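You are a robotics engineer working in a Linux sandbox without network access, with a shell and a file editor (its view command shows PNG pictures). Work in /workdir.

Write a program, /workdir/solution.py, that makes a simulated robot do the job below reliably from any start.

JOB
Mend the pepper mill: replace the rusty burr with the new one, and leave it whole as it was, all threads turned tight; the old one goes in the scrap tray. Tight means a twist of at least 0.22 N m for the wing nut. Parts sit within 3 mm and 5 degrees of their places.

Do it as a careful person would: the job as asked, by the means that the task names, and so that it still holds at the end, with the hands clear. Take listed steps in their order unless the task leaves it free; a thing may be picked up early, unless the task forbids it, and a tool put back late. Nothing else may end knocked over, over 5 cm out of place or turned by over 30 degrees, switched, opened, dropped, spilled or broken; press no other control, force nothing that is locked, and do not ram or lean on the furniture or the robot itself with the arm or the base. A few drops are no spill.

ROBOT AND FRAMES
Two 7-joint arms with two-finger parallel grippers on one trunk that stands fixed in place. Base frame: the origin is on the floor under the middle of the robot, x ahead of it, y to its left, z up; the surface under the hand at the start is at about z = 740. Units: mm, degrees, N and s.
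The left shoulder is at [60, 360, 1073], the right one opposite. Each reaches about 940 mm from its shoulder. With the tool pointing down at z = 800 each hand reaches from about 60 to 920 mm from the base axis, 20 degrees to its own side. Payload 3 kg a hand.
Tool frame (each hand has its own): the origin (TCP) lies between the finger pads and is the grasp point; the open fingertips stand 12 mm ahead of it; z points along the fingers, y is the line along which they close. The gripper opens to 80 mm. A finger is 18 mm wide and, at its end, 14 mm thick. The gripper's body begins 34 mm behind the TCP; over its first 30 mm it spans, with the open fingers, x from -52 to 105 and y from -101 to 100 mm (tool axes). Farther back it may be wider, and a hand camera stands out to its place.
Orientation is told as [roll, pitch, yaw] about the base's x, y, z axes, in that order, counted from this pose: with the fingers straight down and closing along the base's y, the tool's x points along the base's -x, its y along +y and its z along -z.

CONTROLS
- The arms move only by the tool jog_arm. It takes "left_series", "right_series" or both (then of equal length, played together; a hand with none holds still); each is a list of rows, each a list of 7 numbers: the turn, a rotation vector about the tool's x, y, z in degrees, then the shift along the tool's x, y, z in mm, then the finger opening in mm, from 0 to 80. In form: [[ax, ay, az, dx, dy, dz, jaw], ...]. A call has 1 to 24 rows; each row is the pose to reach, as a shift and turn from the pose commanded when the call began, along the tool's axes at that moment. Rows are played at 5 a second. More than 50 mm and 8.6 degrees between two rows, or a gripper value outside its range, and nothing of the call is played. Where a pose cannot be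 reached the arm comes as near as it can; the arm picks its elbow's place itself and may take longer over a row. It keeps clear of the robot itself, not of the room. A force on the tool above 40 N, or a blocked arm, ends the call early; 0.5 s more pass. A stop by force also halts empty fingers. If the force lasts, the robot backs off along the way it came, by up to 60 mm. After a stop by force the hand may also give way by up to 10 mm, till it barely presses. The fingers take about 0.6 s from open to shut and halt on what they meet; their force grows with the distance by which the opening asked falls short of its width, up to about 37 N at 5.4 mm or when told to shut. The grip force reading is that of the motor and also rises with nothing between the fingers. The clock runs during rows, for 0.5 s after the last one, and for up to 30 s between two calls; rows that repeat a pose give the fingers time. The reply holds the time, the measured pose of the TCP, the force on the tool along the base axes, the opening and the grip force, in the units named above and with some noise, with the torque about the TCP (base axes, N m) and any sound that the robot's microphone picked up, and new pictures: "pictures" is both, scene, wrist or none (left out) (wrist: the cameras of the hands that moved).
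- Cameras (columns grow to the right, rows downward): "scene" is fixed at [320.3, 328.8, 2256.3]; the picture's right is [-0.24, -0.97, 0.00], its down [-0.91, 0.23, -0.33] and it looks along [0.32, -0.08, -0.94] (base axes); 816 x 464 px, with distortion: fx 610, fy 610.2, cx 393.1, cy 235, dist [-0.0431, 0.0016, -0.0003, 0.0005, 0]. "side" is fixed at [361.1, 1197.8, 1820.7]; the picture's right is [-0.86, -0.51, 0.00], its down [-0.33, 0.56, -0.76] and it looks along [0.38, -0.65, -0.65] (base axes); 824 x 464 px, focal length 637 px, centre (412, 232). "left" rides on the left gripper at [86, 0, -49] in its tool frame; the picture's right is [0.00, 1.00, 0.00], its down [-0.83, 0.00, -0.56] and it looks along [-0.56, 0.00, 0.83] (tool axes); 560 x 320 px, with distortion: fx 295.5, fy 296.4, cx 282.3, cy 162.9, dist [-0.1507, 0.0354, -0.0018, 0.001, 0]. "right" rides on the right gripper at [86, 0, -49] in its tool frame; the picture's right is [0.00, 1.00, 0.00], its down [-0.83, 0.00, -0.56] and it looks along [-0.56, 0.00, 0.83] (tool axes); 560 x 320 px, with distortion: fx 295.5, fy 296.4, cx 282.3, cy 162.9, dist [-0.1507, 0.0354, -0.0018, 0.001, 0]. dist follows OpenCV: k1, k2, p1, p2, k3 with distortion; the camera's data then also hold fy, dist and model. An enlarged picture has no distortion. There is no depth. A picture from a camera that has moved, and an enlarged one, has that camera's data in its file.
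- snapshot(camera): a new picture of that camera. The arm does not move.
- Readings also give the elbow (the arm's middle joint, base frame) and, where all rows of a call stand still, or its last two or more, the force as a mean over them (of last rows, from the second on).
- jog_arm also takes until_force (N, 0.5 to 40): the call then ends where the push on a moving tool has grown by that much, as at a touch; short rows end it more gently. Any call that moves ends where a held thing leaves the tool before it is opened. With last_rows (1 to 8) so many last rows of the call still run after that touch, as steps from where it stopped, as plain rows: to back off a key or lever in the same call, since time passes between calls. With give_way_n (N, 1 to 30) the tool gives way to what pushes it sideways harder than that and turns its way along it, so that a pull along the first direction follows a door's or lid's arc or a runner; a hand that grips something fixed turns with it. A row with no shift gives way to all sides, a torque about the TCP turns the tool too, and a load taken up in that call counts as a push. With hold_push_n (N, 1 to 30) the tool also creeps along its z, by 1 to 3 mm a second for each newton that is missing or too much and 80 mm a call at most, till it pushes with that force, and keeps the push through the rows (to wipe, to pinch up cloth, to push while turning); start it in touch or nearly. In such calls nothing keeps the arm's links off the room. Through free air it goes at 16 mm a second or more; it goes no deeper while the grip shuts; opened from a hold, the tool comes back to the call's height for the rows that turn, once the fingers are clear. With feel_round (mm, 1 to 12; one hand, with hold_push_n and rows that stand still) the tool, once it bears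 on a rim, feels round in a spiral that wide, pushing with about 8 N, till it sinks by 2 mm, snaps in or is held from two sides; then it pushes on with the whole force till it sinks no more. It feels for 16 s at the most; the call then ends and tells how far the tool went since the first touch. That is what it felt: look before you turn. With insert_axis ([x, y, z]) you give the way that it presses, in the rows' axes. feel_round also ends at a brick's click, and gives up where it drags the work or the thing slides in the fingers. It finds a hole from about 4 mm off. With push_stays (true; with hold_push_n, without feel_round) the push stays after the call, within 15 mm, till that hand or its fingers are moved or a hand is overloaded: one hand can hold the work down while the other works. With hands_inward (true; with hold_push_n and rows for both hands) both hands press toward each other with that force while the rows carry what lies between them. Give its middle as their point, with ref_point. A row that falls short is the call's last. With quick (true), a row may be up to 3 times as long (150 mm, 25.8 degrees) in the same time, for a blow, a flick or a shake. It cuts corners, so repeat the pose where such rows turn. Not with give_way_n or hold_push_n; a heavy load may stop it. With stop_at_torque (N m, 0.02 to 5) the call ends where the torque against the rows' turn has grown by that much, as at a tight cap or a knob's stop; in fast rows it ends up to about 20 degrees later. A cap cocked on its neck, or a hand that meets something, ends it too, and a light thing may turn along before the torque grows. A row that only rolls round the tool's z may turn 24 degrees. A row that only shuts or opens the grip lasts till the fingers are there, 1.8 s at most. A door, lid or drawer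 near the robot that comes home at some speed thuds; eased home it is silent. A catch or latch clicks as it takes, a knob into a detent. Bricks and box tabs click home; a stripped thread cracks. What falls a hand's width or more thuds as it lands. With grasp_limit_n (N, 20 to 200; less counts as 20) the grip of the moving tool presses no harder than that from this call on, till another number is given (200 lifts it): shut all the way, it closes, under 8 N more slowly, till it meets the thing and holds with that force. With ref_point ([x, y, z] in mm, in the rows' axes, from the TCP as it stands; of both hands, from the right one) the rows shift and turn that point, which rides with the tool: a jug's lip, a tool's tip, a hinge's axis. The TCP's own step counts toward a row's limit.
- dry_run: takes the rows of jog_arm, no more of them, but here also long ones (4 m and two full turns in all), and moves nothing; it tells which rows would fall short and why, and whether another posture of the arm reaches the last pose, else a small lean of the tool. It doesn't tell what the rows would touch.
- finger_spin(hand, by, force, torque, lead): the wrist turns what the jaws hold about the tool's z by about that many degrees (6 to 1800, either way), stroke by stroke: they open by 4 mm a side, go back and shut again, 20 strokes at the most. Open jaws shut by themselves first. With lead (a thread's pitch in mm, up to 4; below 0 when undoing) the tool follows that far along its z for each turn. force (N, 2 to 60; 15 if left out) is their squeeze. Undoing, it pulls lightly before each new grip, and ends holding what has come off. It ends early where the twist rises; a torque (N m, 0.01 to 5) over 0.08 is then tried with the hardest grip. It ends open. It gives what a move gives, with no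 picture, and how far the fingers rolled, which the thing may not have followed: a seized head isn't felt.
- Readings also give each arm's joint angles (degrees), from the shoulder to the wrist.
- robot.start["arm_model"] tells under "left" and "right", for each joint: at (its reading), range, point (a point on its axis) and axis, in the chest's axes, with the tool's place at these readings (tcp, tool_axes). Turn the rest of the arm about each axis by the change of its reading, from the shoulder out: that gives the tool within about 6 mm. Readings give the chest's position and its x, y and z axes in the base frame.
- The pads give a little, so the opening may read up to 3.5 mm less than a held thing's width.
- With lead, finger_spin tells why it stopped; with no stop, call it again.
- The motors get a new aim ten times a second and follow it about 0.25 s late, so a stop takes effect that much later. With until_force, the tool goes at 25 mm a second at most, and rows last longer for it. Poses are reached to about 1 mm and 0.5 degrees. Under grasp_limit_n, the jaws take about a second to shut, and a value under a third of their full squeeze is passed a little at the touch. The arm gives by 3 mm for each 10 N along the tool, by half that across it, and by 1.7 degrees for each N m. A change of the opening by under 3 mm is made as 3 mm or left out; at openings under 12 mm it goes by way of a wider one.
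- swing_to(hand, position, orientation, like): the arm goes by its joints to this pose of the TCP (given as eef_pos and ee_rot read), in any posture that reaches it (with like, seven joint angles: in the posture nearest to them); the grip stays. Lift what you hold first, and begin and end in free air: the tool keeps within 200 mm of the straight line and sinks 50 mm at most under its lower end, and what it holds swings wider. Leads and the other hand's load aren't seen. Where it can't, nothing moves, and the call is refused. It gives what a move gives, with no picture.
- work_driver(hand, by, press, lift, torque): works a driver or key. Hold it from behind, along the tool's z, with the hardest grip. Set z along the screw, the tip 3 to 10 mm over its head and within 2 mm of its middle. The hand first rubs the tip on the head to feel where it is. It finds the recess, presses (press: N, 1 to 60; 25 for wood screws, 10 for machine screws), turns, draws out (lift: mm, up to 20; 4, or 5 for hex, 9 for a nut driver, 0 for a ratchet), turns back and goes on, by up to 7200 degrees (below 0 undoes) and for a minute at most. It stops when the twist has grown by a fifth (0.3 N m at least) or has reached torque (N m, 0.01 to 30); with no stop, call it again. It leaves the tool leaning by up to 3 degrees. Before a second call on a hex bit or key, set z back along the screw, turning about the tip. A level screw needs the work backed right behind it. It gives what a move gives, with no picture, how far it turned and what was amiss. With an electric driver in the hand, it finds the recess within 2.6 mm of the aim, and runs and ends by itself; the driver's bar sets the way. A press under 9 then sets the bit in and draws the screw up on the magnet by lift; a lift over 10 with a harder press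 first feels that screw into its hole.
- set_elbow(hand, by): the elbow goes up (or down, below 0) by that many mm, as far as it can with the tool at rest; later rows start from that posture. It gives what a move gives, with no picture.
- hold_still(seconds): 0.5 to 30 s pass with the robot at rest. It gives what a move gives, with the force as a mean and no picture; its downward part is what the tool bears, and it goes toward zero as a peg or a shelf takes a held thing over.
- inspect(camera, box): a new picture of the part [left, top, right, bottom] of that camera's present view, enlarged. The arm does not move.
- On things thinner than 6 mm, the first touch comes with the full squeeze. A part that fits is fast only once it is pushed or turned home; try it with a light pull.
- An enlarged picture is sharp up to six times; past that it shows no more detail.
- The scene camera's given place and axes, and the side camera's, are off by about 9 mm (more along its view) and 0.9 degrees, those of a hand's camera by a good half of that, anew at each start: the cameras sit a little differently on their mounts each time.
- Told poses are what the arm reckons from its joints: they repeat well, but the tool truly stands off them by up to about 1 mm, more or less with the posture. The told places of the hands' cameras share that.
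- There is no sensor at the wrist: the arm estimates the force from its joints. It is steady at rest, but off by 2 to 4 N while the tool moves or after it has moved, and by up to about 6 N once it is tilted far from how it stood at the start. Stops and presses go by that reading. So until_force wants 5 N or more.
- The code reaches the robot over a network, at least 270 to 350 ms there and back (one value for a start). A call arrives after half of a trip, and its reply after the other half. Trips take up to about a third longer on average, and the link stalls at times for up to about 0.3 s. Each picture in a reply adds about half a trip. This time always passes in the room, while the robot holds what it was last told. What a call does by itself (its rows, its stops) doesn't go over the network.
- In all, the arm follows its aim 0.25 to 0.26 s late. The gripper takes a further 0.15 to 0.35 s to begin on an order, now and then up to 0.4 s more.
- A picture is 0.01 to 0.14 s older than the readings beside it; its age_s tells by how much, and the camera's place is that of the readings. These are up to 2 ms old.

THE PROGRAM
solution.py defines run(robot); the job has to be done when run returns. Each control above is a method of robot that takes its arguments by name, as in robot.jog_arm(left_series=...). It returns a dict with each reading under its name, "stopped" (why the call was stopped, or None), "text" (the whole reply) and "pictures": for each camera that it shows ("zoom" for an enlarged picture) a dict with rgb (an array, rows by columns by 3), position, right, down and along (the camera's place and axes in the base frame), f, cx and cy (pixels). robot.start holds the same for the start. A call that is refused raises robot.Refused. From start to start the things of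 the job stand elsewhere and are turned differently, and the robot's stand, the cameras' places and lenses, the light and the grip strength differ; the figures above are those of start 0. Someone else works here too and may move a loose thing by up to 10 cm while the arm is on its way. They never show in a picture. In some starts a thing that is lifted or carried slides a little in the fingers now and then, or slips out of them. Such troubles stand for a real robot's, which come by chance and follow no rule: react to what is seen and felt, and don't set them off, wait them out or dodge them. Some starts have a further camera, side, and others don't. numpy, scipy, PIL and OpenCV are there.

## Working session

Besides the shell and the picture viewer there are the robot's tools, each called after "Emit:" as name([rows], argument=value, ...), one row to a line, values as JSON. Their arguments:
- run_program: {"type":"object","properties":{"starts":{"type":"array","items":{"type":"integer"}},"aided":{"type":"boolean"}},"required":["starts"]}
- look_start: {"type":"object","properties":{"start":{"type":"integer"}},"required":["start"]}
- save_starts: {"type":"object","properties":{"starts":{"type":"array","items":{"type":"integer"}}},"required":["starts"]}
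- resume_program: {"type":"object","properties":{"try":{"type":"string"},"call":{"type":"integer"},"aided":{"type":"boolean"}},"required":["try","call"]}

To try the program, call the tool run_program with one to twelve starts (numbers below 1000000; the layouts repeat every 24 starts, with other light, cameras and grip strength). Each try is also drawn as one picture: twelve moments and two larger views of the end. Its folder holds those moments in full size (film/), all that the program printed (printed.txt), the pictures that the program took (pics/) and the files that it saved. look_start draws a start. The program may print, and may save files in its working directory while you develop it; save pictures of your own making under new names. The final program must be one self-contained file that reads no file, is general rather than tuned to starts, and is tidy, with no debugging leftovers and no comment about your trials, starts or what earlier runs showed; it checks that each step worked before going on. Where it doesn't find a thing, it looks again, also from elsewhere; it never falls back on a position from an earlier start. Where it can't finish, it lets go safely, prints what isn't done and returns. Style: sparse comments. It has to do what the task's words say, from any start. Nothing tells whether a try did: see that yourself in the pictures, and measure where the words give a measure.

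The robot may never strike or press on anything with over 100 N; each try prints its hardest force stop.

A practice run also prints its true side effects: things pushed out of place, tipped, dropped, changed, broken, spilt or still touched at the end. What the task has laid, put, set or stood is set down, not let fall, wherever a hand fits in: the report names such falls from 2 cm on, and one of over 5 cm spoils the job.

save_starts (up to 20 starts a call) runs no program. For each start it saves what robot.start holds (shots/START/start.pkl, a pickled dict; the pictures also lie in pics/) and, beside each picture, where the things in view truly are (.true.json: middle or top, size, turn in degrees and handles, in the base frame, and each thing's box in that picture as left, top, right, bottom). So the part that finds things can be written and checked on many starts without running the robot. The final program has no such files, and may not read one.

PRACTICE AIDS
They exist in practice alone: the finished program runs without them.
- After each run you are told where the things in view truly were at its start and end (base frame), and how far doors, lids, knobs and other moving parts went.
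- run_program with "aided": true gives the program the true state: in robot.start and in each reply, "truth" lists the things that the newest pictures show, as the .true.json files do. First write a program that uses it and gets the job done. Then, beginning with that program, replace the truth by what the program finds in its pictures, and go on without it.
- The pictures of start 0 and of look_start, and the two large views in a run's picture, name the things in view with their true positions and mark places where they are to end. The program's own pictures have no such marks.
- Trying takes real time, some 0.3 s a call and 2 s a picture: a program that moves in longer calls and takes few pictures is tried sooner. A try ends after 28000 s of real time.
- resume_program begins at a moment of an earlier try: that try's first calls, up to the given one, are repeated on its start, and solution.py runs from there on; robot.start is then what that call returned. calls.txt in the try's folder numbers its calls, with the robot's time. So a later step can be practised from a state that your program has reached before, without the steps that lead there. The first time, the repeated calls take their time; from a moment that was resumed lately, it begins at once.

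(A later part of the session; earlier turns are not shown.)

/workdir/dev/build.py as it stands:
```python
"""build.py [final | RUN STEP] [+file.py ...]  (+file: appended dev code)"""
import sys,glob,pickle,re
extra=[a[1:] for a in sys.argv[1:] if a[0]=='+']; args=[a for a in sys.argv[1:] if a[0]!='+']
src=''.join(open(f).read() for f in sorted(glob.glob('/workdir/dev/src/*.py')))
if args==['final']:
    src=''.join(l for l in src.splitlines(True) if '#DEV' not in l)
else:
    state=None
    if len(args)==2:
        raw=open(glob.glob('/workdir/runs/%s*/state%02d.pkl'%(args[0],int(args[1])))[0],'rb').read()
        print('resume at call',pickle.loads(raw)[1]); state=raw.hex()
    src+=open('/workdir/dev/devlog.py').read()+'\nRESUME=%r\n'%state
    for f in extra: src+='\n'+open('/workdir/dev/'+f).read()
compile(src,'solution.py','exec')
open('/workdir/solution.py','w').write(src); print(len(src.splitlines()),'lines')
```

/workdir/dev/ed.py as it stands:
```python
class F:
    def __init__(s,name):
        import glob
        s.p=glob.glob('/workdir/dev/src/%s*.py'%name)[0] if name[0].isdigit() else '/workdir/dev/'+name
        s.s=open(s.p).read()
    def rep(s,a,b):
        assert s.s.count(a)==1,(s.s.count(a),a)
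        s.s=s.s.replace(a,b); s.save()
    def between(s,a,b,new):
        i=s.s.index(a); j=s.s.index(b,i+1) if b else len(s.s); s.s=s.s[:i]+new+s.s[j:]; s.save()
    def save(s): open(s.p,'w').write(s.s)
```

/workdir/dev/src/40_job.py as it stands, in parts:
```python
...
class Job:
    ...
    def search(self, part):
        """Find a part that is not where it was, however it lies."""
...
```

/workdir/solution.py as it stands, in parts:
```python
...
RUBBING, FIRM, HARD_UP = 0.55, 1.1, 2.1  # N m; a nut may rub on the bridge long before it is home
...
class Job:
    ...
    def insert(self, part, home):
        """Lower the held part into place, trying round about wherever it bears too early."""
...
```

Emit:
run_program(starts=[4,10,50,57,2010,9], aided=true)

```text
start 4: the program ran to its end; ended at 2522 s after 1281 calls; force stops 0; side effects: none; picture: runs/063_start4/film.png
truly, at the start (base frame, mm): burr middle [662.0, -29.0, 813.0], turned -118.0 degrees; green hopper middle [800.0, 120.0, 840.0], turned -90.0 degrees; red bridge middle [800.0, 120.0, 883.0], turned -90.0 degrees; crank middle [833.0, 101.0, 927.0], turned -30.0 degrees; wing nut middle [800.0, 180.0, 892.0], turned -90.0 degrees; wing nut middle [800.0, 60.0, 892.0], turned -90.0 degrees; rusty burr middle [800.0, 120.0, 861.0], turned -90.0 degrees; scrap tray top [820.0, -195.0, 744.0], turned -90.0 degrees; spindle block middle [662.0, -29.0, 750.0], turned -118.0 degrees; scrap tray middle [820.0, -195.0, 754.0], turned -90.0 degrees
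truly, at the end (base frame, mm): burr middle [800.0, 119.0, 861.0], turned -148.0 degrees; green hopper middle [801.0, 120.0, 840.0], turned -91.0 degrees; red bridge middle [800.0, 119.0, 883.0], turned -90.0 degrees; crank middle [834.0, 101.0, 927.0], turned -28.0 degrees; wing nut middle [800.0, 180.0, 893.0], turned -105.0 degrees; wing nut middle [800.0, 60.0, 892.0], turned 119.0 degrees; rusty burr middle [820.0, -196.0, 757.0], turned 91.0 degrees; scrap tray top [820.0, -195.0, 744.0], turned -90.0 degrees
The mill is mended.

start 10: the program ran to its end; ended at 5463 s after 3189 calls; force stops 0; side effects: none; picture: runs/063_start10/film.png
truly, at the start (base frame, mm): burr middle [643.0, -37.0, 813.0], turned -74.0 degrees; green hopper middle [800.0, 120.0, 840.0], turned -90.0 degrees; red bridge middle [800.0, 120.0, 883.0], turned -90.0 degrees; crank middle [833.0, 101.0, 927.0], turned -30.0 degrees; wing nut middle [800.0, 180.0, 892.0], turned -90.0 degrees; wing nut middle [800.0, 60.0, 892.0], turned -90.0 degrees; rusty burr middle [800.0, 120.0, 861.0], turned -90.0 degrees; scrap tray top [820.0, -195.0, 744.0], turned -90.0 degrees
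truly, at the end (base frame, mm): burr middle [800.0, 119.0, 861.0], turned -59.0 degrees; green hopper middle [800.0, 120.0, 840.0], turned -99.0 degrees; red bridge middle [800.0, 119.0, 883.0], turned -91.0 degrees; crank middle [701.0, 570.0, 757.0], turned 28.0 degrees; wing nut middle [800.0, 180.0, 893.0], turned -101.0 degrees; wing nut middle [800.0, 60.0, 892.0], turned -56.0 degrees; rusty burr middle [819.0, -197.0, 757.0], turned 91.0 degrees; scrap tray top [820.0, -195.0, 744.0], turned -90.0 degrees
Stopped: the wing nut does not get to its place. Not done: screw on the second wing nut; put on the crank.

start 50: the program ran to its end; ended at 1674 s after 844 calls; force stops 0; side effects: none; picture: runs/063_start50/film.png
truly, at the start (base frame, mm): burr middle [637.0, -27.0, 813.0], turned -95.0 degrees; green hopper middle [800.0, 120.0, 840.0], turned -90.0 degrees; red bridge middle [800.0, 120.0, 883.0], turned -90.0 degrees; crank middle [833.0, 101.0, 927.0], turned -30.0 degrees; wing nut middle [800.0, 180.0, 892.0], turned -90.0 degrees; wing nut middle [800.0, 60.0, 892.0], turned -90.0 degrees; rusty burr middle [800.0, 120.0, 861.0], turned -90.0 degrees; scrap tray top [820.0, -195.0, 744.0], turned -90.0 degrees; scrap tray middle [820.0, -195.0, 754.0], turned -90.0 degrees; spindle block middle [637.0, -27.0, 750.0], turned -95.0 degrees
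truly, at the end (base frame, mm): burr middle [800.0, 119.0, 861.0], turned -89.0 degrees; green hopper middle [801.0, 119.0, 840.0], turned -95.0 degrees; red bridge middle [801.0, 119.0, 883.0], turned -90.0 degrees; crank middle [834.0, 101.0, 927.0], turned -29.0 degrees; wing nut middle [800.0, 180.0, 893.0], turned 91.0 degrees; wing nut middle [800.0, 60.0, 892.0], turned 87.0 degrees; rusty burr middle [821.0, -199.0, 757.0], turned 92.0 degrees; scrap tray top [820.0, -195.0, 744.0], turned -90.0 degrees
The mill is mended.

start 57: the program ran to its end; ended at 4959 s after 2809 calls; force stops 0; side effects: none; picture: runs/063_start57/film.png
truly, at the start (base frame, mm): burr middle [664.0, 42.0, 813.0], turned -116.0 degrees; green hopper middle [800.0, 120.0, 840.0], turned -90.0 degrees; red bridge middle [800.0, 120.0, 883.0], turned -90.0 degrees; crank middle [833.0, 101.0, 927.0], turned -30.0 degrees; wing nut middle [800.0, 180.0, 892.0], turned -90.0 degrees; wing nut middle [800.0, 60.0, 892.0], turned -90.0 degrees; rusty burr middle [800.0, 120.0, 861.0], turned -90.0 degrees; scrap tray top [820.0, -195.0, 744.0], turned -90.0 degrees
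truly, at the end (base frame, mm): burr middle [800.0, 119.0, 861.0], turned -110.0 degrees; green hopper middle [801.0, 120.0, 840.0], turned -97.0 degrees; red bridge middle [800.0, 119.0, 883.0], turned -91.0 degrees; crank middle [700.0, 570.0, 757.0], turned 28.0 degrees; wing nut middle [800.0, 180.0, 893.0], turned -69.0 degrees; wing nut middle [800.0, 60.0, 892.0], turned 123.0 degrees; rusty burr middle [820.0, -185.0, 756.0], turned 90.0 degrees; scrap tray top [820.0, -195.0, 744.0], turned -90.0 degrees
Stopped: the wing nut does not get to its place. Not done: screw on the second wing nut; put on the crank.

start 2010: the program ran to its end; ended at 2587 s after 1381 calls; force stops 0; side effects: none; picture: runs/063_start2010/film.png
truly, at the start (base frame, mm): burr middle [669.0, -46.0, 813.0], turned -98.0 degrees; green hopper middle [800.0, 120.0, 840.0], turned -90.0 degrees; red bridge middle [800.0, 120.0, 883.0], turned -90.0 degrees; crank middle [833.0, 101.0, 927.0], turned -30.0 degrees; wing nut middle [800.0, 180.0, 892.0], turned -90.0 degrees; wing nut middle [800.0, 60.0, 892.0], turned -90.0 degrees; rusty burr middle [800.0, 120.0, 861.0], turned -90.0 degrees; scrap tray top [820.0, -195.0, 744.0], turned -90.0 degrees; spindle block middle [669.0, -46.0, 750.0], turned -98.0 degrees
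truly, at the end (base frame, mm): burr middle [800.0, 119.0, 861.0], turned -87.0 degrees; green hopper middle [801.0, 120.0, 840.0], turned -97.0 degrees; red bridge middle [800.0, 119.0, 883.0], turned -91.0 degrees; crank middle [834.0, 102.0, 927.0], turned -27.0 degrees; wing nut middle [800.0, 180.0, 893.0], turned -116.0 degrees; wing nut middle [800.0, 60.0, 892.0], turned 109.0 degrees; rusty burr middle [820.0, -196.0, 757.0], turned 92.0 degrees; scrap tray top [820.0, -195.0, 744.0], turned -90.0 degrees
The mill is mended.

start 9: the program ran to its end; ended at 1396 s after 639 calls; force stops 0; side effects: none; picture: runs/063_start9/film.png
truly, at the start (base frame, mm): burr middle [664.0, 42.0, 813.0], turned -116.0 degrees; green hopper middle [800.0, 120.0, 840.0], turned -90.0 degrees; red bridge middle [800.0, 120.0, 883.0], turned -90.0 degrees; crank middle [833.0, 101.0, 927.0], turned -30.0 degrees; wing nut middle [800.0, 180.0, 892.0], turned -90.0 degrees; wing nut middle [800.0, 60.0, 892.0], turned -90.0 degrees; rusty burr middle [800.0, 120.0, 861.0], turned -90.0 degrees; scrap tray top [820.0, -195.0, 744.0], turned -90.0 degrees; spindle block middle [664.0, 42.0, 750.0], turned -116.0 degrees
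truly, at the end (base frame, mm): burr middle [800.0, 120.0, 861.0], turned -148.0 degrees; green hopper middle [800.0, 119.0, 840.0], turned -97.0 degrees; red bridge middle [801.0, 119.0, 883.0], turned -90.0 degrees; crank middle [834.0, 101.0, 927.0], turned -28.0 degrees; wing nut middle [800.0, 180.0, 893.0], turned 87.0 degrees; wing nut middle [800.0, 60.0, 892.0], turned 153.0 degrees; rusty burr middle [818.0, -185.0, 756.0], turned 90.0 degrees; scrap tray top [820.0, -195.0, 744.0], turned -90.0 degrees
The mill is mended.
```

```bash
cd /workdir; python dev/farstat.py 063; for s in 4 10 50 9; do echo "## $s"; grep -E "TW|=====" runs/063_start$s/log.txt | sed -n '/first wing nut$/,$p' | python -c "
import sys,re
o=[]
for l in sys.stdin:
    if 'TW grip' in l: o.append('|')
    elif 'TW end' in l: o.append('END %s\n'%l.split()[-1])
    elif 'TW' in l:
        m=re.search(r'TW (\S+) (\S+) (\S+) \[(\S*)\]',l); o.append('%s:%.1f/%.0f'%(m[4][:-2],float(m[1]),float(m[2])))
print(' '.join(o)[:3300])
"; done
```

```text
063_start9     far 292 near   -3 ins 7.9 7.5 br [-0.3 -0.7 -0.2] [-0.1  0.   0.1] ib 0.1 hop [ 0.1 -0.8  0.3] [-0.2  0.3] g43 z0 904.0
063_start4     far 327 near    9 ins 7.8 7.6 br [-0.9 -0.2  0. ] [-0.   0.1  0. ] ib 0.5 hop [-0.4  0.1  0.1] [-0.3 -0.1] g30 z0 904.6
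063_start57    far 327 near  -28 ins 7.1 8.0 br [-0.7 -0.8 -0.3] [0.2 0.1 0. ] ib 0.7 hop [ 0.2 -0.2  0. ] [0.1 0.4] g29 z0 905.1
063_start2010  far 343 near   20 ins 8.2 8.6 br [-0.6 -0.4  0.1] [0.2 0.4 0.2] ib 1.1 hop [-0.6  0.   0.2] [-0.2  0.2] g30 z0 903.6
063_start50    far 357 near   -7 ins 7.4 7.8 br [-0.5  0.3  0.2] [0.2 0.1 0.2] ib 0.9 hop [-0.3  0.4  0.6] [-0.4  0.3] g29 z0 905.2
063_start10    far 506 near    5 ins 7.4 8.0 br [-0.6 -0.  -0.1] [-0.3  0.1 -0.1] ib 0.9 hop [-0.6 -0.1  0.2] [-0.2 -0.1] g28 z0 904.4
## 4
| | | | -156:0.4/16 -159:0.5/16 -163:0.4/16 -167:0.4/16 -171:0.7/16 -174:0.7/16 -178:0.7/16 179:0.7/16 175:0.8/16 171:0.9/16 168:1.0/16 164:1.1/16 161:1.1/17 157:1.2/17 155:1.1/18 152:1.2/19 150:1.2/19 146:1.3/20 143:1.3/20 140:1.5/21 137:1.4/21 | 136:1.3/18 135:1.4/20 134:1.6/21 131:1.6/22 128:1.7/23 | 127:1.3/18 126:1.3/19 125:1.5/21 | 124:1.3/18 124:1.5/20 | 123:1.2/18 | 122:1.3/19 | 121:1.3/19 | 120:1.2/19 119:1.5/20 118:1.6/22 117:1.9/24 END 30.3
 | | -126:0.9/17 -130:1.1/17 -134:1.0/17 -138:0.9/17 -142:1.1/17 -145:1.0/18 -149:1.0/18 -152:1.1/18 -156:1.1/19 -159:1.0/19 -162:1.1/19 -166:1.2/19 -169:1.1/20 -173:1.2/20 -177:1.1/20 -180:1.3/21 177:1.2/21 173:1.2/21 | 171:1.0/17 170:1.1/19 167:1.3/20 164:1.2/20 161:1.1/21 157:1.2/21 154:1.3/22 | 152:1.1/17 151:1.3/19 149:1.2/20 146:1.2/21 143:1.3/22 | 142:1.1/18 141:1.4/20 139:1.4/21 136:1.3/22 | 135:1.2/18 134:1.2/20 132:1.4/21 | 132:1.0/18 131:1.2/20 | 130:1.3/18 | 129:1.1/19 128:1.2/21 126:1.5/22 123:1.4/22 120:1.4/23 | 119:1.1/18 118:1.2/20 116:1.5/21 114:1.4/22 110:1.6/22 | 109:1.1/18 109:1.3/20 108:1.4/22 105:1.5/22 102:1.5/23 | 101:1.1/18 100:1.4/20 99:1.6/21 97:1.7/22 94:1.8/23 | | 61:0.8/16 58:0.9/16 54:1.0/16 50:0.9/16 46:0.8/16 43:0.9/17 40:1.0/17 36:1.1/17 32:0.9/17 28:1.1/17 24:1.0/18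 21:0.8/18 17:1.0/18 14:1.0/18 10:1.1/19 7:1.1/19 3:1.0/19 -1:1.0/19 -4:1.1/19 -7:1.1/20 -11:1.2/20 -15:1.0/20 -18:1.2/21 -22:1.2/21 -25:1.1/21 -29:1.2/21 | -31:1.0/17 -32:1.1/19 -35:1.1/20 -38:1.1/20 -42:1.1/21 -45:1.3/21 | -47:1.1/18 -48:1.2/19 | -50:1.0/18 | -51:1.2/18 | -52:1.1/19 -54:1.2/20 -57:1.4/21 -60:1.4/21 | -61:1.2/18 -62:1.3/20 -64:1.4/21 -67:1.4/21 | -68:1.4/18 -69:1.3/20 -71:1.4/21 -74:1.5/22 | -75:1.3/18 -76:1.3/20 -77:1.5/21 -80:1.5/22 -84:1.6/22 | -84:1.3/18 -85:1.4/20 -86:1.5/21 -90:1.6/22 | -91:1.1/18 -92:1.4/20 -93:1.4/21 -96:1.6/22 -99:1.5/22 | -124:0.4/15 -128:0.5/16 -132:0.4/16 -135:0.3/16 -139:0.4/16 -143:0.5/16 -147:0.5/16 -151:0.5/16 -155:0.5/16 -159:0.6/16 -163:0.6/16 -166:0.4/16 -170:0.6/16 -174:0.5/16 -178:0.6/16 178:0.6/16 174:0.6/16 170:0.7/16 166:0.7/16 162:0.6/16 158:0.8/16 154:0.6/16 150:0.7/16 146:0.7/16 142:0.7/16 139:0.7/16 135:0.7/16 131:0.7/16 127:0.8/16 123:0.7/16 | 119:0.7/16 115:0.6/16 111:0.7/16 107:0.8/16 103:0.8/16 99:0.7/16 95:0.9/16 91:0.8/16 87:0.7/16 83:0.8/16 80:0.9/16 76:0.8/16 72:0.9/16 68:0.8/16 64:0.8/16 60:0.9/16 56:0.9/16 52:0.9/16 48:0.9/16 44:0.9/17 41:1.0/17 37:1.1/17 33:0.9/17 30:1.1/17 26:1.1/17 23:1.0/18 19:1.0/18 16:1.1/18 12:1.0/18 9:1.1/19 5:1.1/19 1:1.1/19 -3:1.2/19 -6:1.0/20 -10:1.1/20 -13:1.3/20 -17:1.1/20 -20:1.2/21 -24:1.3/21 -27:1.2/21 -31:1.1/21 | -33:1.2/17 -34:1.2/19 -37:1.3/20 -40:1.5/20 -44:1.4/21 -47:1.4/21 | -48:1.1/18 -50:1.1/19 | -51:1.2/19 | -52:1.0/18 -53:1.2/20 -56:1.2/20 -59:1.3/21 -63:1.4/21 | -63:1.3/18 -64:1.3/20 -67:1.3/21 -70:1.3/21 | -71:1.2/18 -72:1.5/20 -74:1.5/21 -77:1.6/22 | -78:1.2/18 -79:1.4/20 -80:1.5/21 -83:1.4/22 -86:1.5/22 | -87:1.1/18 -88:1.4/20 -89:1.6/22 -92:1.6/22 | -93:1.0/18 -94:1.2/20 -95:1.6/22 -98:1.5/22 -101:1.6/23 | -102:1.1/18 -102:1.4/20 -103:1.6/22 -105:1.7/23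 END 30.4

## 10
| | | | 30:0.1/16 27:0.4/16 23:0.3/16 20:0.3/16 16:0.4/16 12:0.6/16 9:0.5/16 5:0.7/16 2:0.6/16 -2:0.8/16 -6:0.8/16 -10:0.8/16 -13:1.0/16 -17:1.0/17 -20:1.0/17 -23:1.1/17 -24:1.1/19 -27:1.1/19 -31:1.2/20 -34:1.2/20 -37:1.3/21 -40:1.4/21 | -41:1.3/18 -42:1.4/20 -43:1.6/21 -46:1.5/22 | -48:1.4/18 -48:1.4/20 -49:1.5/22 -52:1.8/23 | -53:1.2/18 -53:1.4/20 -54:1.4/21 | -55:1.2/18 -56:1.4/20 | -57:1.3/18 -58:1.4/20 | -58:1.2/18 | -59:1.2/19 | -60:1.3/18 -61:1.5/20 -62:1.8/22 -62:2.0/24 END 28.4
 | 93:0.4/16 89:0.4/16 86:0.4/16 82:0.5/16 78:0.4/16 74:0.4/16 70:0.5/16 66:0.5/16 62:0.5/16 59:0.6/16 55:0.5/16 50:0.6/16 47:0.7/16 43:0.5/16 39:0.5/16 35:0.6/16 31:0.4/16 27:0.6/16 24:0.6/16 19:0.7/16 15:0.4/16 12:0.8/16 8:0.7/16 4:0.7/16 0:0.8/16 -4:0.7/16 -8:0.7/16 -12:1.0/16 -16:0.7/16 -19:0.8/17 -24:0.8/17 -27:0.8/17 -31:0.7/17 -35:0.8/17 -39:0.8/17 -43:0.8/17 -47:0.7/17 -51:1.0/17 -55:0.9/17 | -58:0.9/17 -63:0.7/17 -66:0.9/17 -70:0.8/17 -75:0.9/17 -78:1.0/17 -82:0.8/17 -86:0.9/17 -90:1.0/17 -94:0.9/17 -98:0.9/17 -102:0.9/17 -106:1.0/17 -110:0.9/17 -113:1.1/18 -116:0.9/18 -120:1.0/18 -123:0.9/19 -127:1.0/18 -131:1.0/19 -135:1.0/19 -138:1.1/19 -142:1.2/19 -146:1.0/19 -149:1.0/20 -153:1.2/20 -157:1.2/20 -160:1.0/20 -164:1.2/20 -167:1.3/21 -171:1.1/21 | -173:1.0/17 -174:1.1/19 -177:1.1/19 180:1.2/20 176:1.1/20 173:1.0/21 170:1.3/21 | 169:1.0/18 167:1.2/20 165:1.1/20 162:1.1/21 158:1.3/21 | 157:1.1/18 156:1.2/20 154:1.4/21 151:1.4/21 | 150:1.2/18 149:1.4/20 146:1.6/21 143:1.3/22 141:1.2/22 | 140:1.1/18 139:1.1/20 137:1.2/21 135:1.2/22 | 134:1.2/18 133:1.4/20 | 132:1.1/19 131:1.5/21 | 130:1.1/18 130:1.4/20 | 129:1.3/18 | 128:1.4/19 127:1.5/21 126:1.7/22 123:1.7/23 120:1.7/23 | -116:0.5/16 -120:0.4/16 -123:0.6/16 -127:0.6/16 -131:0.6/16 -135:0.7/16 -139:0.8/16 -143:0.7/16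 -147:0.6/16 -151:0.8/16 -154:0.8/16 -158:0.6/16 -162:0.7/16 -166:0.8/16 -170:0.7/16 -174:0.8/16 -178:0.8/16 178:0.8/16 174:0.8/16 170:0.8/16 166:0.9/16 163:0.9/16 159:0.7/16 155:0.8/16 151:0.7/16 147:0.8/16 143:0.9/16 139:0.9/16 135:0.8/16 131:0.9/16 127:0.9/16 123:1.0/16 | 120:0.8/16 116:0.9/16 112:0.7/16 108:0.9/16 104:0.8/16 100:0.7/16 96:0.7/16 92:0.9/16 88:0.8/16 84:0.8/16 80:0.8/16 76:0.8/16 72:0.9/16 68:0.7/16 65:0.8/17 61:0.9/17 57:0.9/17 53:0.7/17 49:1.1/17 46:0.8/17 42:0.8/18 39:1.0/18 35:0.9/18 32:0.9/18 28:1.0/18 24:1.0/19 21:1.0/19 18:0.9/19 14:1.1/20 11:1.1/20 7:0.9/20 3:1.1/20 -1:0.9/20 -4:1.1/21 -8:1.0/21 -11:1.3/21 | -12:1.0/18 -15:1.1/19 -18:1.2/20 -21:1.3/20 -24:1.3/20 -27:1.4/21 -31:1.3/21 | -32:1.2/18 -33:1.3/20 -36:1.4/20 -39:1.3/21 -42:1.3/21 | -43:1.1/18 -44:1.2/20 -46:1.3/21 | -47:1.3/18 -48:1.5/20 | -49:1.2/18 -50:1.5/20 | -51:1.0/18 | -52:1.1/18 -53:1.2/20 -56:1.3/21 -58:1.5/21 | -59:1.2/18 -60:1.3/20 -62:1.5/21 -65:1.5/22 -69:1.5/22 | -69:1.2/18 -70:1.2/20 -71:1.4/22 -74:1.5/22 | -75:1.3/18 -75:1.4/20 -76:1.7/22 -79:1.8/23 -82:1.7/23 | -133:0.4/16 -137:0.6/16 -141:0.7/16 -145:0.6/16 -148:0.7/16 -152:0.7/16 -156:0.4/16 -160:0.7/16 -164:0.7/16 -167:0.5/16 -171:0.5/16 -176:0.5/16 -180:0.8/16 176:0.7/16 172:0.6/16 169:0.6/16 165:0.6/16 161:0.5/16 157:0.6/16 153:0.7/16 149:0.8/16 145:0.4/16 141:0.7/16 138:0.8/16 134:0.8/16 130:0.8/16 126:0.9/16 | 122:0.5/16 118:0.7/16 114:0.6/16 110:0.7/16 106:0.8/16 102:0.7/16 98:0.8/16 94:0.7/16 90:0.7/16 86:0.8/16 83:0.8/16 78:0.9/
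## 50
| | | | 171:0.2/15 168:0.2/15 164:0.5/16 161:0.2/16 157:0.4/16 154:0.5/16 150:0.8/16 146:0.7/16 143:0.8/16 139:0.7/16 135:0.7/16 132:0.8/16 128:0.9/16 125:0.9/17 121:1.1/17 119:1.1/18 | 118:1.3/18 116:1.3/19 113:1.5/20 109:1.4/20 106:1.5/20 103:1.6/21 100:1.7/22 | 98:1.1/18 98:1.2/20 97:1.4/22 94:1.5/22 91:1.4/23 | 90:1.2/18 89:1.2/20 88:1.4/22 87:1.7/23 END 29.1
 | 82:0.4/16 79:0.4/16 75:0.4/16 71:0.4/16 67:0.4/16 63:0.5/16 59:0.4/16 55:0.6/16 51:0.5/16 47:0.5/16 43:0.2/16 40:0.3/16 36:0.5/16 32:0.6/16 28:0.6/16 24:0.7/16 20:0.6/16 16:0.4/16 12:0.5/16 8:0.5/16 4:0.5/16 1:0.6/16 -3:0.7/16 -7:0.7/16 -11:0.6/16 -15:0.6/16 -19:0.5/16 -23:0.7/16 -27:0.8/16 -31:0.7/16 -35:0.7/16 -39:0.7/16 -42:0.8/16 -46:0.6/16 -50:0.5/16 -54:0.6/16 | -58:0.7/16 -62:0.8/16 -66:0.9/16 -70:0.8/16 -74:0.8/16 -78:0.7/16 -82:0.9/16 -85:0.7/16 -90:0.8/16 -93:0.8/17 -97:0.9/17 -101:1.0/17 -105:0.9/17 -109:0.8/17 -113:0.8/17 -117:1.0/17 -121:0.8/17 -124:0.8/17 -128:0.9/17 -131:0.9/17 -135:0.9/17 -139:1.0/17 -143:0.9/17 -147:0.8/18 -151:1.0/18 -154:1.0/18 -158:0.9/18 -161:1.0/18 -165:1.1/19 -168:1.0/19 -172:1.1/19 -175:1.0/20 -179:1.0/20 178:1.0/20 174:1.1/20 171:1.1/21 167:1.2/21 164:1.1/21 | 163:1.0/18 161:1.2/19 158:1.1/20 154:1.2/20 151:1.2/21 148:1.1/21 | 147:1.1/18 146:1.3/20 143:1.1/20 139:1.4/21 136:1.4/22 133:1.3/22 | 132:0.9/18 132:1.1/20 | 131:1.1/18 130:1.2/20 | 129:1.1/18 | 128:1.2/18 127:1.4/20 125:1.3/22 122:1.4/22 | 121:1.2/18 120:1.2/20 119:1.4/22 116:1.4/22 | 115:1.1/18 114:1.3/20 113:1.6/22 110:1.4/22 106:1.5/23 | 106:1.0/18 105:1.2/20 104:1.5/22 102:1.4/23 98:1.5/23 95:1.6/24 | 94:1.3/18 94:1.3/20 93:1.3/22 91:1.5/23 END 28.5

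## 9
| | | | -150:0.4/15 -154:0.4/15 -157:0.3/16 -161:0.5/16 -165:0.3/16 -168:0.5/16 -172:0.5/16 -176:0.7/16 -179:0.7/16 177:0.9/16 173:1.0/16 170:1.1/16 166:1.1/16 162:0.9/16 159:1.1/16 155:1.2/16 152:1.3/16 152:1.6/18 152:2.0/20 152:2.2/22 END 43.4
 | | -93:0.8/16 -97:0.8/16 -101:0.9/16 -105:0.6/16 -108:0.9/16 -113:1.0/16 -116:1.0/16 -120:1.0/16 -124:0.8/16 -128:0.8/16 -132:0.9/16 -136:0.9/16 -140:0.8/16 -144:1.0/16 -148:0.9/16 -152:1.0/16 -156:1.0/16 -160:0.9/16 -163:1.1/16 -168:1.0/16 -171:1.0/16 -175:1.1/16 -179:1.0/16 177:1.0/16 173:1.1/16 169:1.1/16 166:1.1/16 162:1.2/16 158:1.3/16 154:1.2/16 150:1.3/16 146:1.3/17 142:1.4/17 139:1.4/17 135:1.4/17 131:1.4/17 127:1.4/17 | 123:1.2/17 120:1.1/17 116:1.3/17 112:1.2/17 108:1.2/17 105:1.5/18 101:1.5/18 97:1.2/18 94:1.3/18 90:1.4/18 87:1.4/18 87:2.0/20 87:2.7/22 END 43.9
```

```bash
cd /workdir && cat > /tmp/e6.py <<'EOF'
import sys; sys.path.insert(0,'dev')
from ed import F
f=F('40')
f.rep("if 21 < arm.gap < gap + 0.7:","if arm.gap > 24:")
f.rep("prised, skidded = arm.gap > np.clip(gap + 1, 22.5, 25), arm.twist - idle < peak - 0.7","prised, skidded = arm.gap > max(gap + 1, 22.5), arm.twist - idle < peak - 0.7")
f.rep('''wedge the fingers apart
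        return False
''','''wedge the fingers apart
        return peak > FIRM
''')
EOF
python /tmp/e6.py && python dev/build.py && grep -n "def tighten" -A26 solution.py
```

```text
1877 lines
1661:    def tighten(self, nut):
1662-        """Turn the nut on, slowly and then in steps, till it comes up hard or its wings force the fingers."""
1663-        arm, rubbing, lag = self.left, False, 0.0
1664-        end = arm.bearing(arm.at) - 80
1665-        for _ in range(12):
1666-            idle, peak = self.grip_afresh(nut, lag + 180 * (arm.yaw + lag < end + 7)), 0.0
1667-            while not rubbing and arm.yaw > end + 5:
1668-                turn = max(end - arm.yaw, -92)
1669-                rubbing = arm.shift(LEAD * turn * UP, turn, spin=4, stop_at_torque=RUBBING)
1670-            for _ in range(int((arm.yaw - end) // 4)):
1671-                gap = arm.gap
1672-                arm.shift(-4 * LEAD * UP, -4, rest=2)
1673-                note("TW", arm.twist - idle, arm.gap, arm.yaw, peek(self, arm), arm.read("contact_force"))  #DEV
1674-                peak = max(peak, arm.twist - idle)
1675-                prised, skidded = arm.gap > max(gap + 1, 22.5), arm.twist - idle < peak - 0.7
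1676-                if peak > (FIRM if prised or skidded else HARD_UP):
1677-                    note("TW end", arm.read("grip_force"))  #DEV
1678-                    return True
1679-                if arm.gap > 24:
1680-                    break
1681-            lag = 2 * max(arm.gap - 17, 0)  # the wings fall behind as they wedge the fingers apart
1682-        return peak > FIRM
1683-
1684-    # ------------------------------------------------------------ steps
1685-
1686-    def in_tray(self, part):
1687-        points = apply(inverse(self.tray) @ part.pose, corners_of(part.solids))
```

Emit:
run_program(starts=[4,10,50,57,2010,9,54,2003], aided=true)

```text
start 4: the program ran to its end; ended at 1233 s after 498 calls; force stops 0; side effects: none; picture: runs/064_start4/film.png
truly, at the start (base frame, mm): burr middle [662.0, -29.0, 813.0], turned -118.0 degrees; green hopper middle [800.0, 120.0, 840.0], turned -90.0 degrees; red bridge middle [800.0, 120.0, 883.0], turned -90.0 degrees; crank middle [833.0, 101.0, 927.0], turned -30.0 degrees; wing nut middle [800.0, 180.0, 892.0], turned -90.0 degrees; wing nut middle [800.0, 60.0, 892.0], turned -90.0 degrees; rusty burr middle [800.0, 120.0, 861.0], turned -90.0 degrees; scrap tray top [820.0, -195.0, 744.0], turned -90.0 degrees; spindle block middle [662.0, -29.0, 750.0], turned -118.0 degrees; scrap tray middle [820.0, -195.0, 754.0], turned -90.0 degrees
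truly, at the end (base frame, mm): burr middle [800.0, 120.0, 861.0], turned -148.0 degrees; green hopper middle [800.0, 120.0, 840.0], turned -97.0 degrees; red bridge middle [801.0, 119.0, 883.0], turned -90.0 degrees; crank middle [834.0, 101.0, 927.0], turned -28.0 degrees; wing nut middle [800.0, 180.0, 893.0], turned 84.0 degrees; wing nut middle [800.0, 60.0, 892.0], turned -125.0 degrees; rusty burr middle [819.0, -196.0, 757.0], turned 91.0 degrees; scrap tray top [820.0, -195.0, 744.0], turned -90.0 degrees
The mill is mended.

start 10: the program ran to its end; ended at 1194 s after 486 calls; force stops 0; side effects: none; picture: runs/064_start10/film.png
truly, at the start (base frame, mm): burr middle [643.0, -37.0, 813.0], turned -74.0 degrees; green hopper middle [800.0, 120.0, 840.0], turned -90.0 degrees; red bridge middle [800.0, 120.0, 883.0], turned -90.0 degrees; crank middle [833.0, 101.0, 927.0], turned -30.0 degrees; wing nut middle [800.0, 180.0, 892.0], turned -90.0 degrees; wing nut middle [800.0, 60.0, 892.0], turned -90.0 degrees; rusty burr middle [800.0, 120.0, 861.0], turned -90.0 degrees; scrap tray top [820.0, -195.0, 744.0], turned -90.0 degrees
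truly, at the end (base frame, mm): burr middle [800.0, 120.0, 861.0], turned -89.0 degrees; green hopper middle [801.0, 120.0, 840.0], turned -97.0 degrees; red bridge middle [801.0, 120.0, 883.0], turned -90.0 degrees; crank middle [834.0, 101.0, 927.0], turned -29.0 degrees; wing nut middle [800.0, 180.0, 893.0], turned 84.0 degrees; wing nut middle [800.0, 60.0, 892.0], turned -125.0 degrees; rusty burr middle [820.0, -198.0, 757.0], turned 91.0 degrees; scrap tray top [820.0, -195.0, 744.0], turned -90.0 degrees
The mill is mended.

start 50: the program ran to its end; ended at 1406 s after 566 calls; force stops 0; side effects: none; picture: runs/064_start50/film.png
truly, at the start (base frame, mm): burr middle [637.0, -27.0, 813.0], turned -95.0 degrees; green hopper middle [800.0, 120.0, 840.0], turned -90.0 degrees; red bridge middle [800.0, 120.0, 883.0], turned -90.0 degrees; crank middle [833.0, 101.0, 927.0], turned -30.0 degrees; wing nut middle [800.0, 180.0, 892.0], turned -90.0 degrees; wing nut middle [800.0, 60.0, 892.0], turned -90.0 degrees; rusty burr middle [800.0, 120.0, 861.0], turned -90.0 degrees; scrap tray top [820.0, -195.0, 744.0], turned -90.0 degrees; scrap tray middle [820.0, -195.0, 754.0], turned -90.0 degrees; spindle block middle [637.0, -27.0, 750.0], turned -95.0 degrees
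truly, at the end (base frame, mm): burr middle [800.0, 120.0, 861.0], turned -88.0 degrees; green hopper middle [800.0, 120.0, 840.0], turned -149.0 degrees; red bridge middle [801.0, 120.0, 883.0], turned -90.0 degrees; crank middle [834.0, 102.0, 927.0], turned -29.0 degrees; wing nut middle [800.0, 180.0, 893.0], turned 62.0 degrees; wing nut middle [800.0, 60.0, 892.0], turned -99.0 degrees; rusty burr middle [819.0, -203.0, 757.0], turned 93.0 degrees; scrap tray top [820.0, -195.0, 744.0], turned -90.0 degrees
The mill is mended.

start 57: the program ran to its end; ended at 1210 s after 494 calls; force stops 0; side effects: none; picture: runs/064_start57/film.png
truly, at the start (base frame, mm): burr middle [664.0, 42.0, 813.0], turned -116.0 degrees; green hopper middle [800.0, 120.0, 840.0], turned -90.0 degrees; red bridge middle [800.0, 120.0, 883.0], turned -90.0 degrees; crank middle [833.0, 101.0, 927.0], turned -30.0 degrees; wing nut middle [800.0, 180.0, 892.0], turned -90.0 degrees; wing nut middle [800.0, 60.0, 892.0], turned -90.0 degrees; rusty burr middle [800.0, 120.0, 861.0], turned -90.0 degrees; scrap tray top [820.0, -195.0, 744.0], turned -90.0 degrees
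truly, at the end (base frame, mm): burr middle [800.0, 120.0, 861.0], turned -148.0 degrees; green hopper middle [800.0, 120.0, 840.0], turned -95.0 degrees; red bridge middle [801.0, 120.0, 883.0], turned -90.0 degrees; crank middle [834.0, 102.0, 927.0], turned -29.0 degrees; wing nut middle [800.0, 180.0, 893.0], turned 84.0 degrees; wing nut middle [800.0, 60.0, 892.0], turned -102.0 degrees; rusty burr middle [819.0, -194.0, 757.0], turned 91.0 degrees; scrap tray top [820.0, -195.0, 744.0], turned -90.0 degrees
The mill is mended.

start 2010: the program ran to its end; ended at 1310 s after 524 calls; force stops 0; side effects: none; picture: runs/064_start2010/film.png
truly, at the start (base frame, mm): burr middle [669.0, -46.0, 813.0], turned -98.0 degrees; green hopper middle [800.0, 120.0, 840.0], turned -90.0 degrees; red bridge middle [800.0, 120.0, 883.0], turned -90.0 degrees; crank middle [833.0, 101.0, 927.0], turned -30.0 degrees; wing nut middle [800.0, 180.0, 892.0], turned -90.0 degrees; wing nut middle [800.0, 60.0, 892.0], turned -90.0 degrees; rusty burr middle [800.0, 120.0, 861.0], turned -90.0 degrees; scrap tray top [820.0, -195.0, 744.0], turned -90.0 degrees; spindle block middle [669.0, -46.0, 750.0], turned -98.0 degrees
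truly, at the end (base frame, mm): burr middle [801.0, 119.0, 861.0], turned -89.0 degrees; green hopper middle [800.0, 120.0, 840.0], turned -98.0 degrees; red bridge middle [801.0, 119.0, 883.0], turned -90.0 degrees; crank middle [834.0, 101.0, 927.0], turned -29.0 degrees; wing nut middle [800.0, 180.0, 893.0], turned 73.0 degrees; wing nut middle [800.0, 60.0, 892.0], turned 66.0 degrees; rusty burr middle [819.0, -197.0, 757.0], turned 92.0 degrees; scrap tray top [820.0, -195.0, 744.0], turned -90.0 degrees
The mill is mended.

start 9: the program ran to its end; ended at 1343 s after 599 calls; force stops 0; side effects: none; picture: runs/064_start9/film.png
truly, at the start (base frame, mm): burr middle [664.0, 42.0, 813.0], turned -116.0 degrees; green hopper middle [800.0, 120.0, 840.0], turned -90.0 degrees; red bridge middle [800.0, 120.0, 883.0], turned -90.0 degrees; crank middle [833.0, 101.0, 927.0], turned -30.0 degrees; wing nut middle [800.0, 180.0, 892.0], turned -90.0 degrees; wing nut middle [800.0, 60.0, 892.0], turned -90.0 degrees; rusty burr middle [800.0, 120.0, 861.0], turned -90.0 degrees; scrap tray top [820.0, -195.0, 744.0], turned -90.0 degrees; spindle block middle [664.0, 42.0, 750.0], turned -116.0 degrees
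truly, at the end (base frame, mm): burr middle [800.0, 120.0, 861.0], turned -148.0 degrees; green hopper middle [800.0, 120.0, 840.0], turned -96.0 degrees; red bridge middle [801.0, 119.0, 883.0], turned -90.0 degrees; crank middle [834.0, 101.0, 927.0], turned -28.0 degrees; wing nut middle [800.0, 180.0, 893.0], turned 85.0 degrees; wing nut middle [800.0, 60.0, 892.0], turned -104.0 degrees; rusty burr middle [819.0, -199.0, 757.0], turned 91.0 degrees; scrap tray top [820.0, -196.0, 744.0], turned -90.0 degrees
The mill is mended.

start 54: the program ran to its end; ended at 1207 s after 491 calls; force stops 0; side effects: none; picture: runs/064_start54/film.png
truly, at the start (base frame, mm): burr middle [671.0, -23.0, 813.0], turned -85.0 degrees; green hopper middle [800.0, 120.0, 840.0], turned -90.0 degrees; red bridge middle [800.0, 120.0, 883.0], turned -90.0 degrees; crank middle [833.0, 101.0, 927.0], turned -30.0 degrees; wing nut middle [800.0, 180.0, 892.0], turned -90.0 degrees; wing nut middle [800.0, 60.0, 892.0], turned -90.0 degrees; rusty burr middle [800.0, 120.0, 861.0], turned -90.0 degrees; scrap tray top [820.0, -195.0, 744.0], turned -90.0 degrees; spindle block middle [671.0, -23.0, 750.0], turned -85.0 degrees
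truly, at the end (base frame, mm): burr middle [800.0, 120.0, 861.0], turned -86.0 degrees; green hopper middle [801.0, 120.0, 840.0], turned -97.0 degrees; red bridge middle [801.0, 120.0, 883.0], turned -90.0 degrees; crank middle [835.0, 103.0, 927.0], turned -26.0 degrees; wing nut middle [800.0, 180.0, 893.0], turned 83.0 degrees; wing nut middle [800.0, 60.0, 892.0], turned -102.0 degrees; rusty burr middle [819.0, -203.0, 757.0], turned 91.0 degrees; scrap tray top [820.0, -198.0, 744.0], turned -90.0 degrees
The mill is mended.

start 2003: the program ran to its end; ended at 1207 s after 485 calls; force stops 0; side effects: none; picture: runs/064_start2003/film.png
truly, at the start (base frame, mm): burr middle [788.0, -58.0, 813.0], turned -112.0 degrees; green hopper middle [800.0, 120.0, 840.0], turned -90.0 degrees; red bridge middle [800.0, 120.0, 883.0], turned -90.0 degrees; crank middle [833.0, 101.0, 927.0], turned -30.0 degrees; wing nut middle [800.0, 180.0, 892.0], turned -90.0 degrees; wing nut middle [800.0, 60.0, 892.0], turned -90.0 degrees; rusty burr middle [800.0, 120.0, 861.0], turned -90.0 degrees; scrap tray top [820.0, -195.0, 744.0], turned -90.0 degrees; scrap tray middle [820.0, -195.0, 754.0], turned -90.0 degrees; spindle block middle [788.0, -58.0, 750.0], turned -112.0 degrees
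truly, at the end (base frame, mm): burr middle [800.0, 120.0, 861.0], turned -149.0 degrees; green hopper middle [800.0, 120.0, 840.0], turned -97.0 degrees; red bridge middle [801.0, 120.0, 883.0], turned -90.0 degrees; crank middle [834.0, 101.0, 927.0], turned -29.0 degrees; wing nut middle [800.0, 180.0, 893.0], turned 85.0 degrees; wing nut middle [800.0, 60.0, 892.0], turned -123.0 degrees; rusty burr middle [819.0, -198.0, 757.0], turned 92.0 degrees; scrap tray top [820.0, -195.0, 744.0], turned -90.0 degrees
The mill is mended.
```

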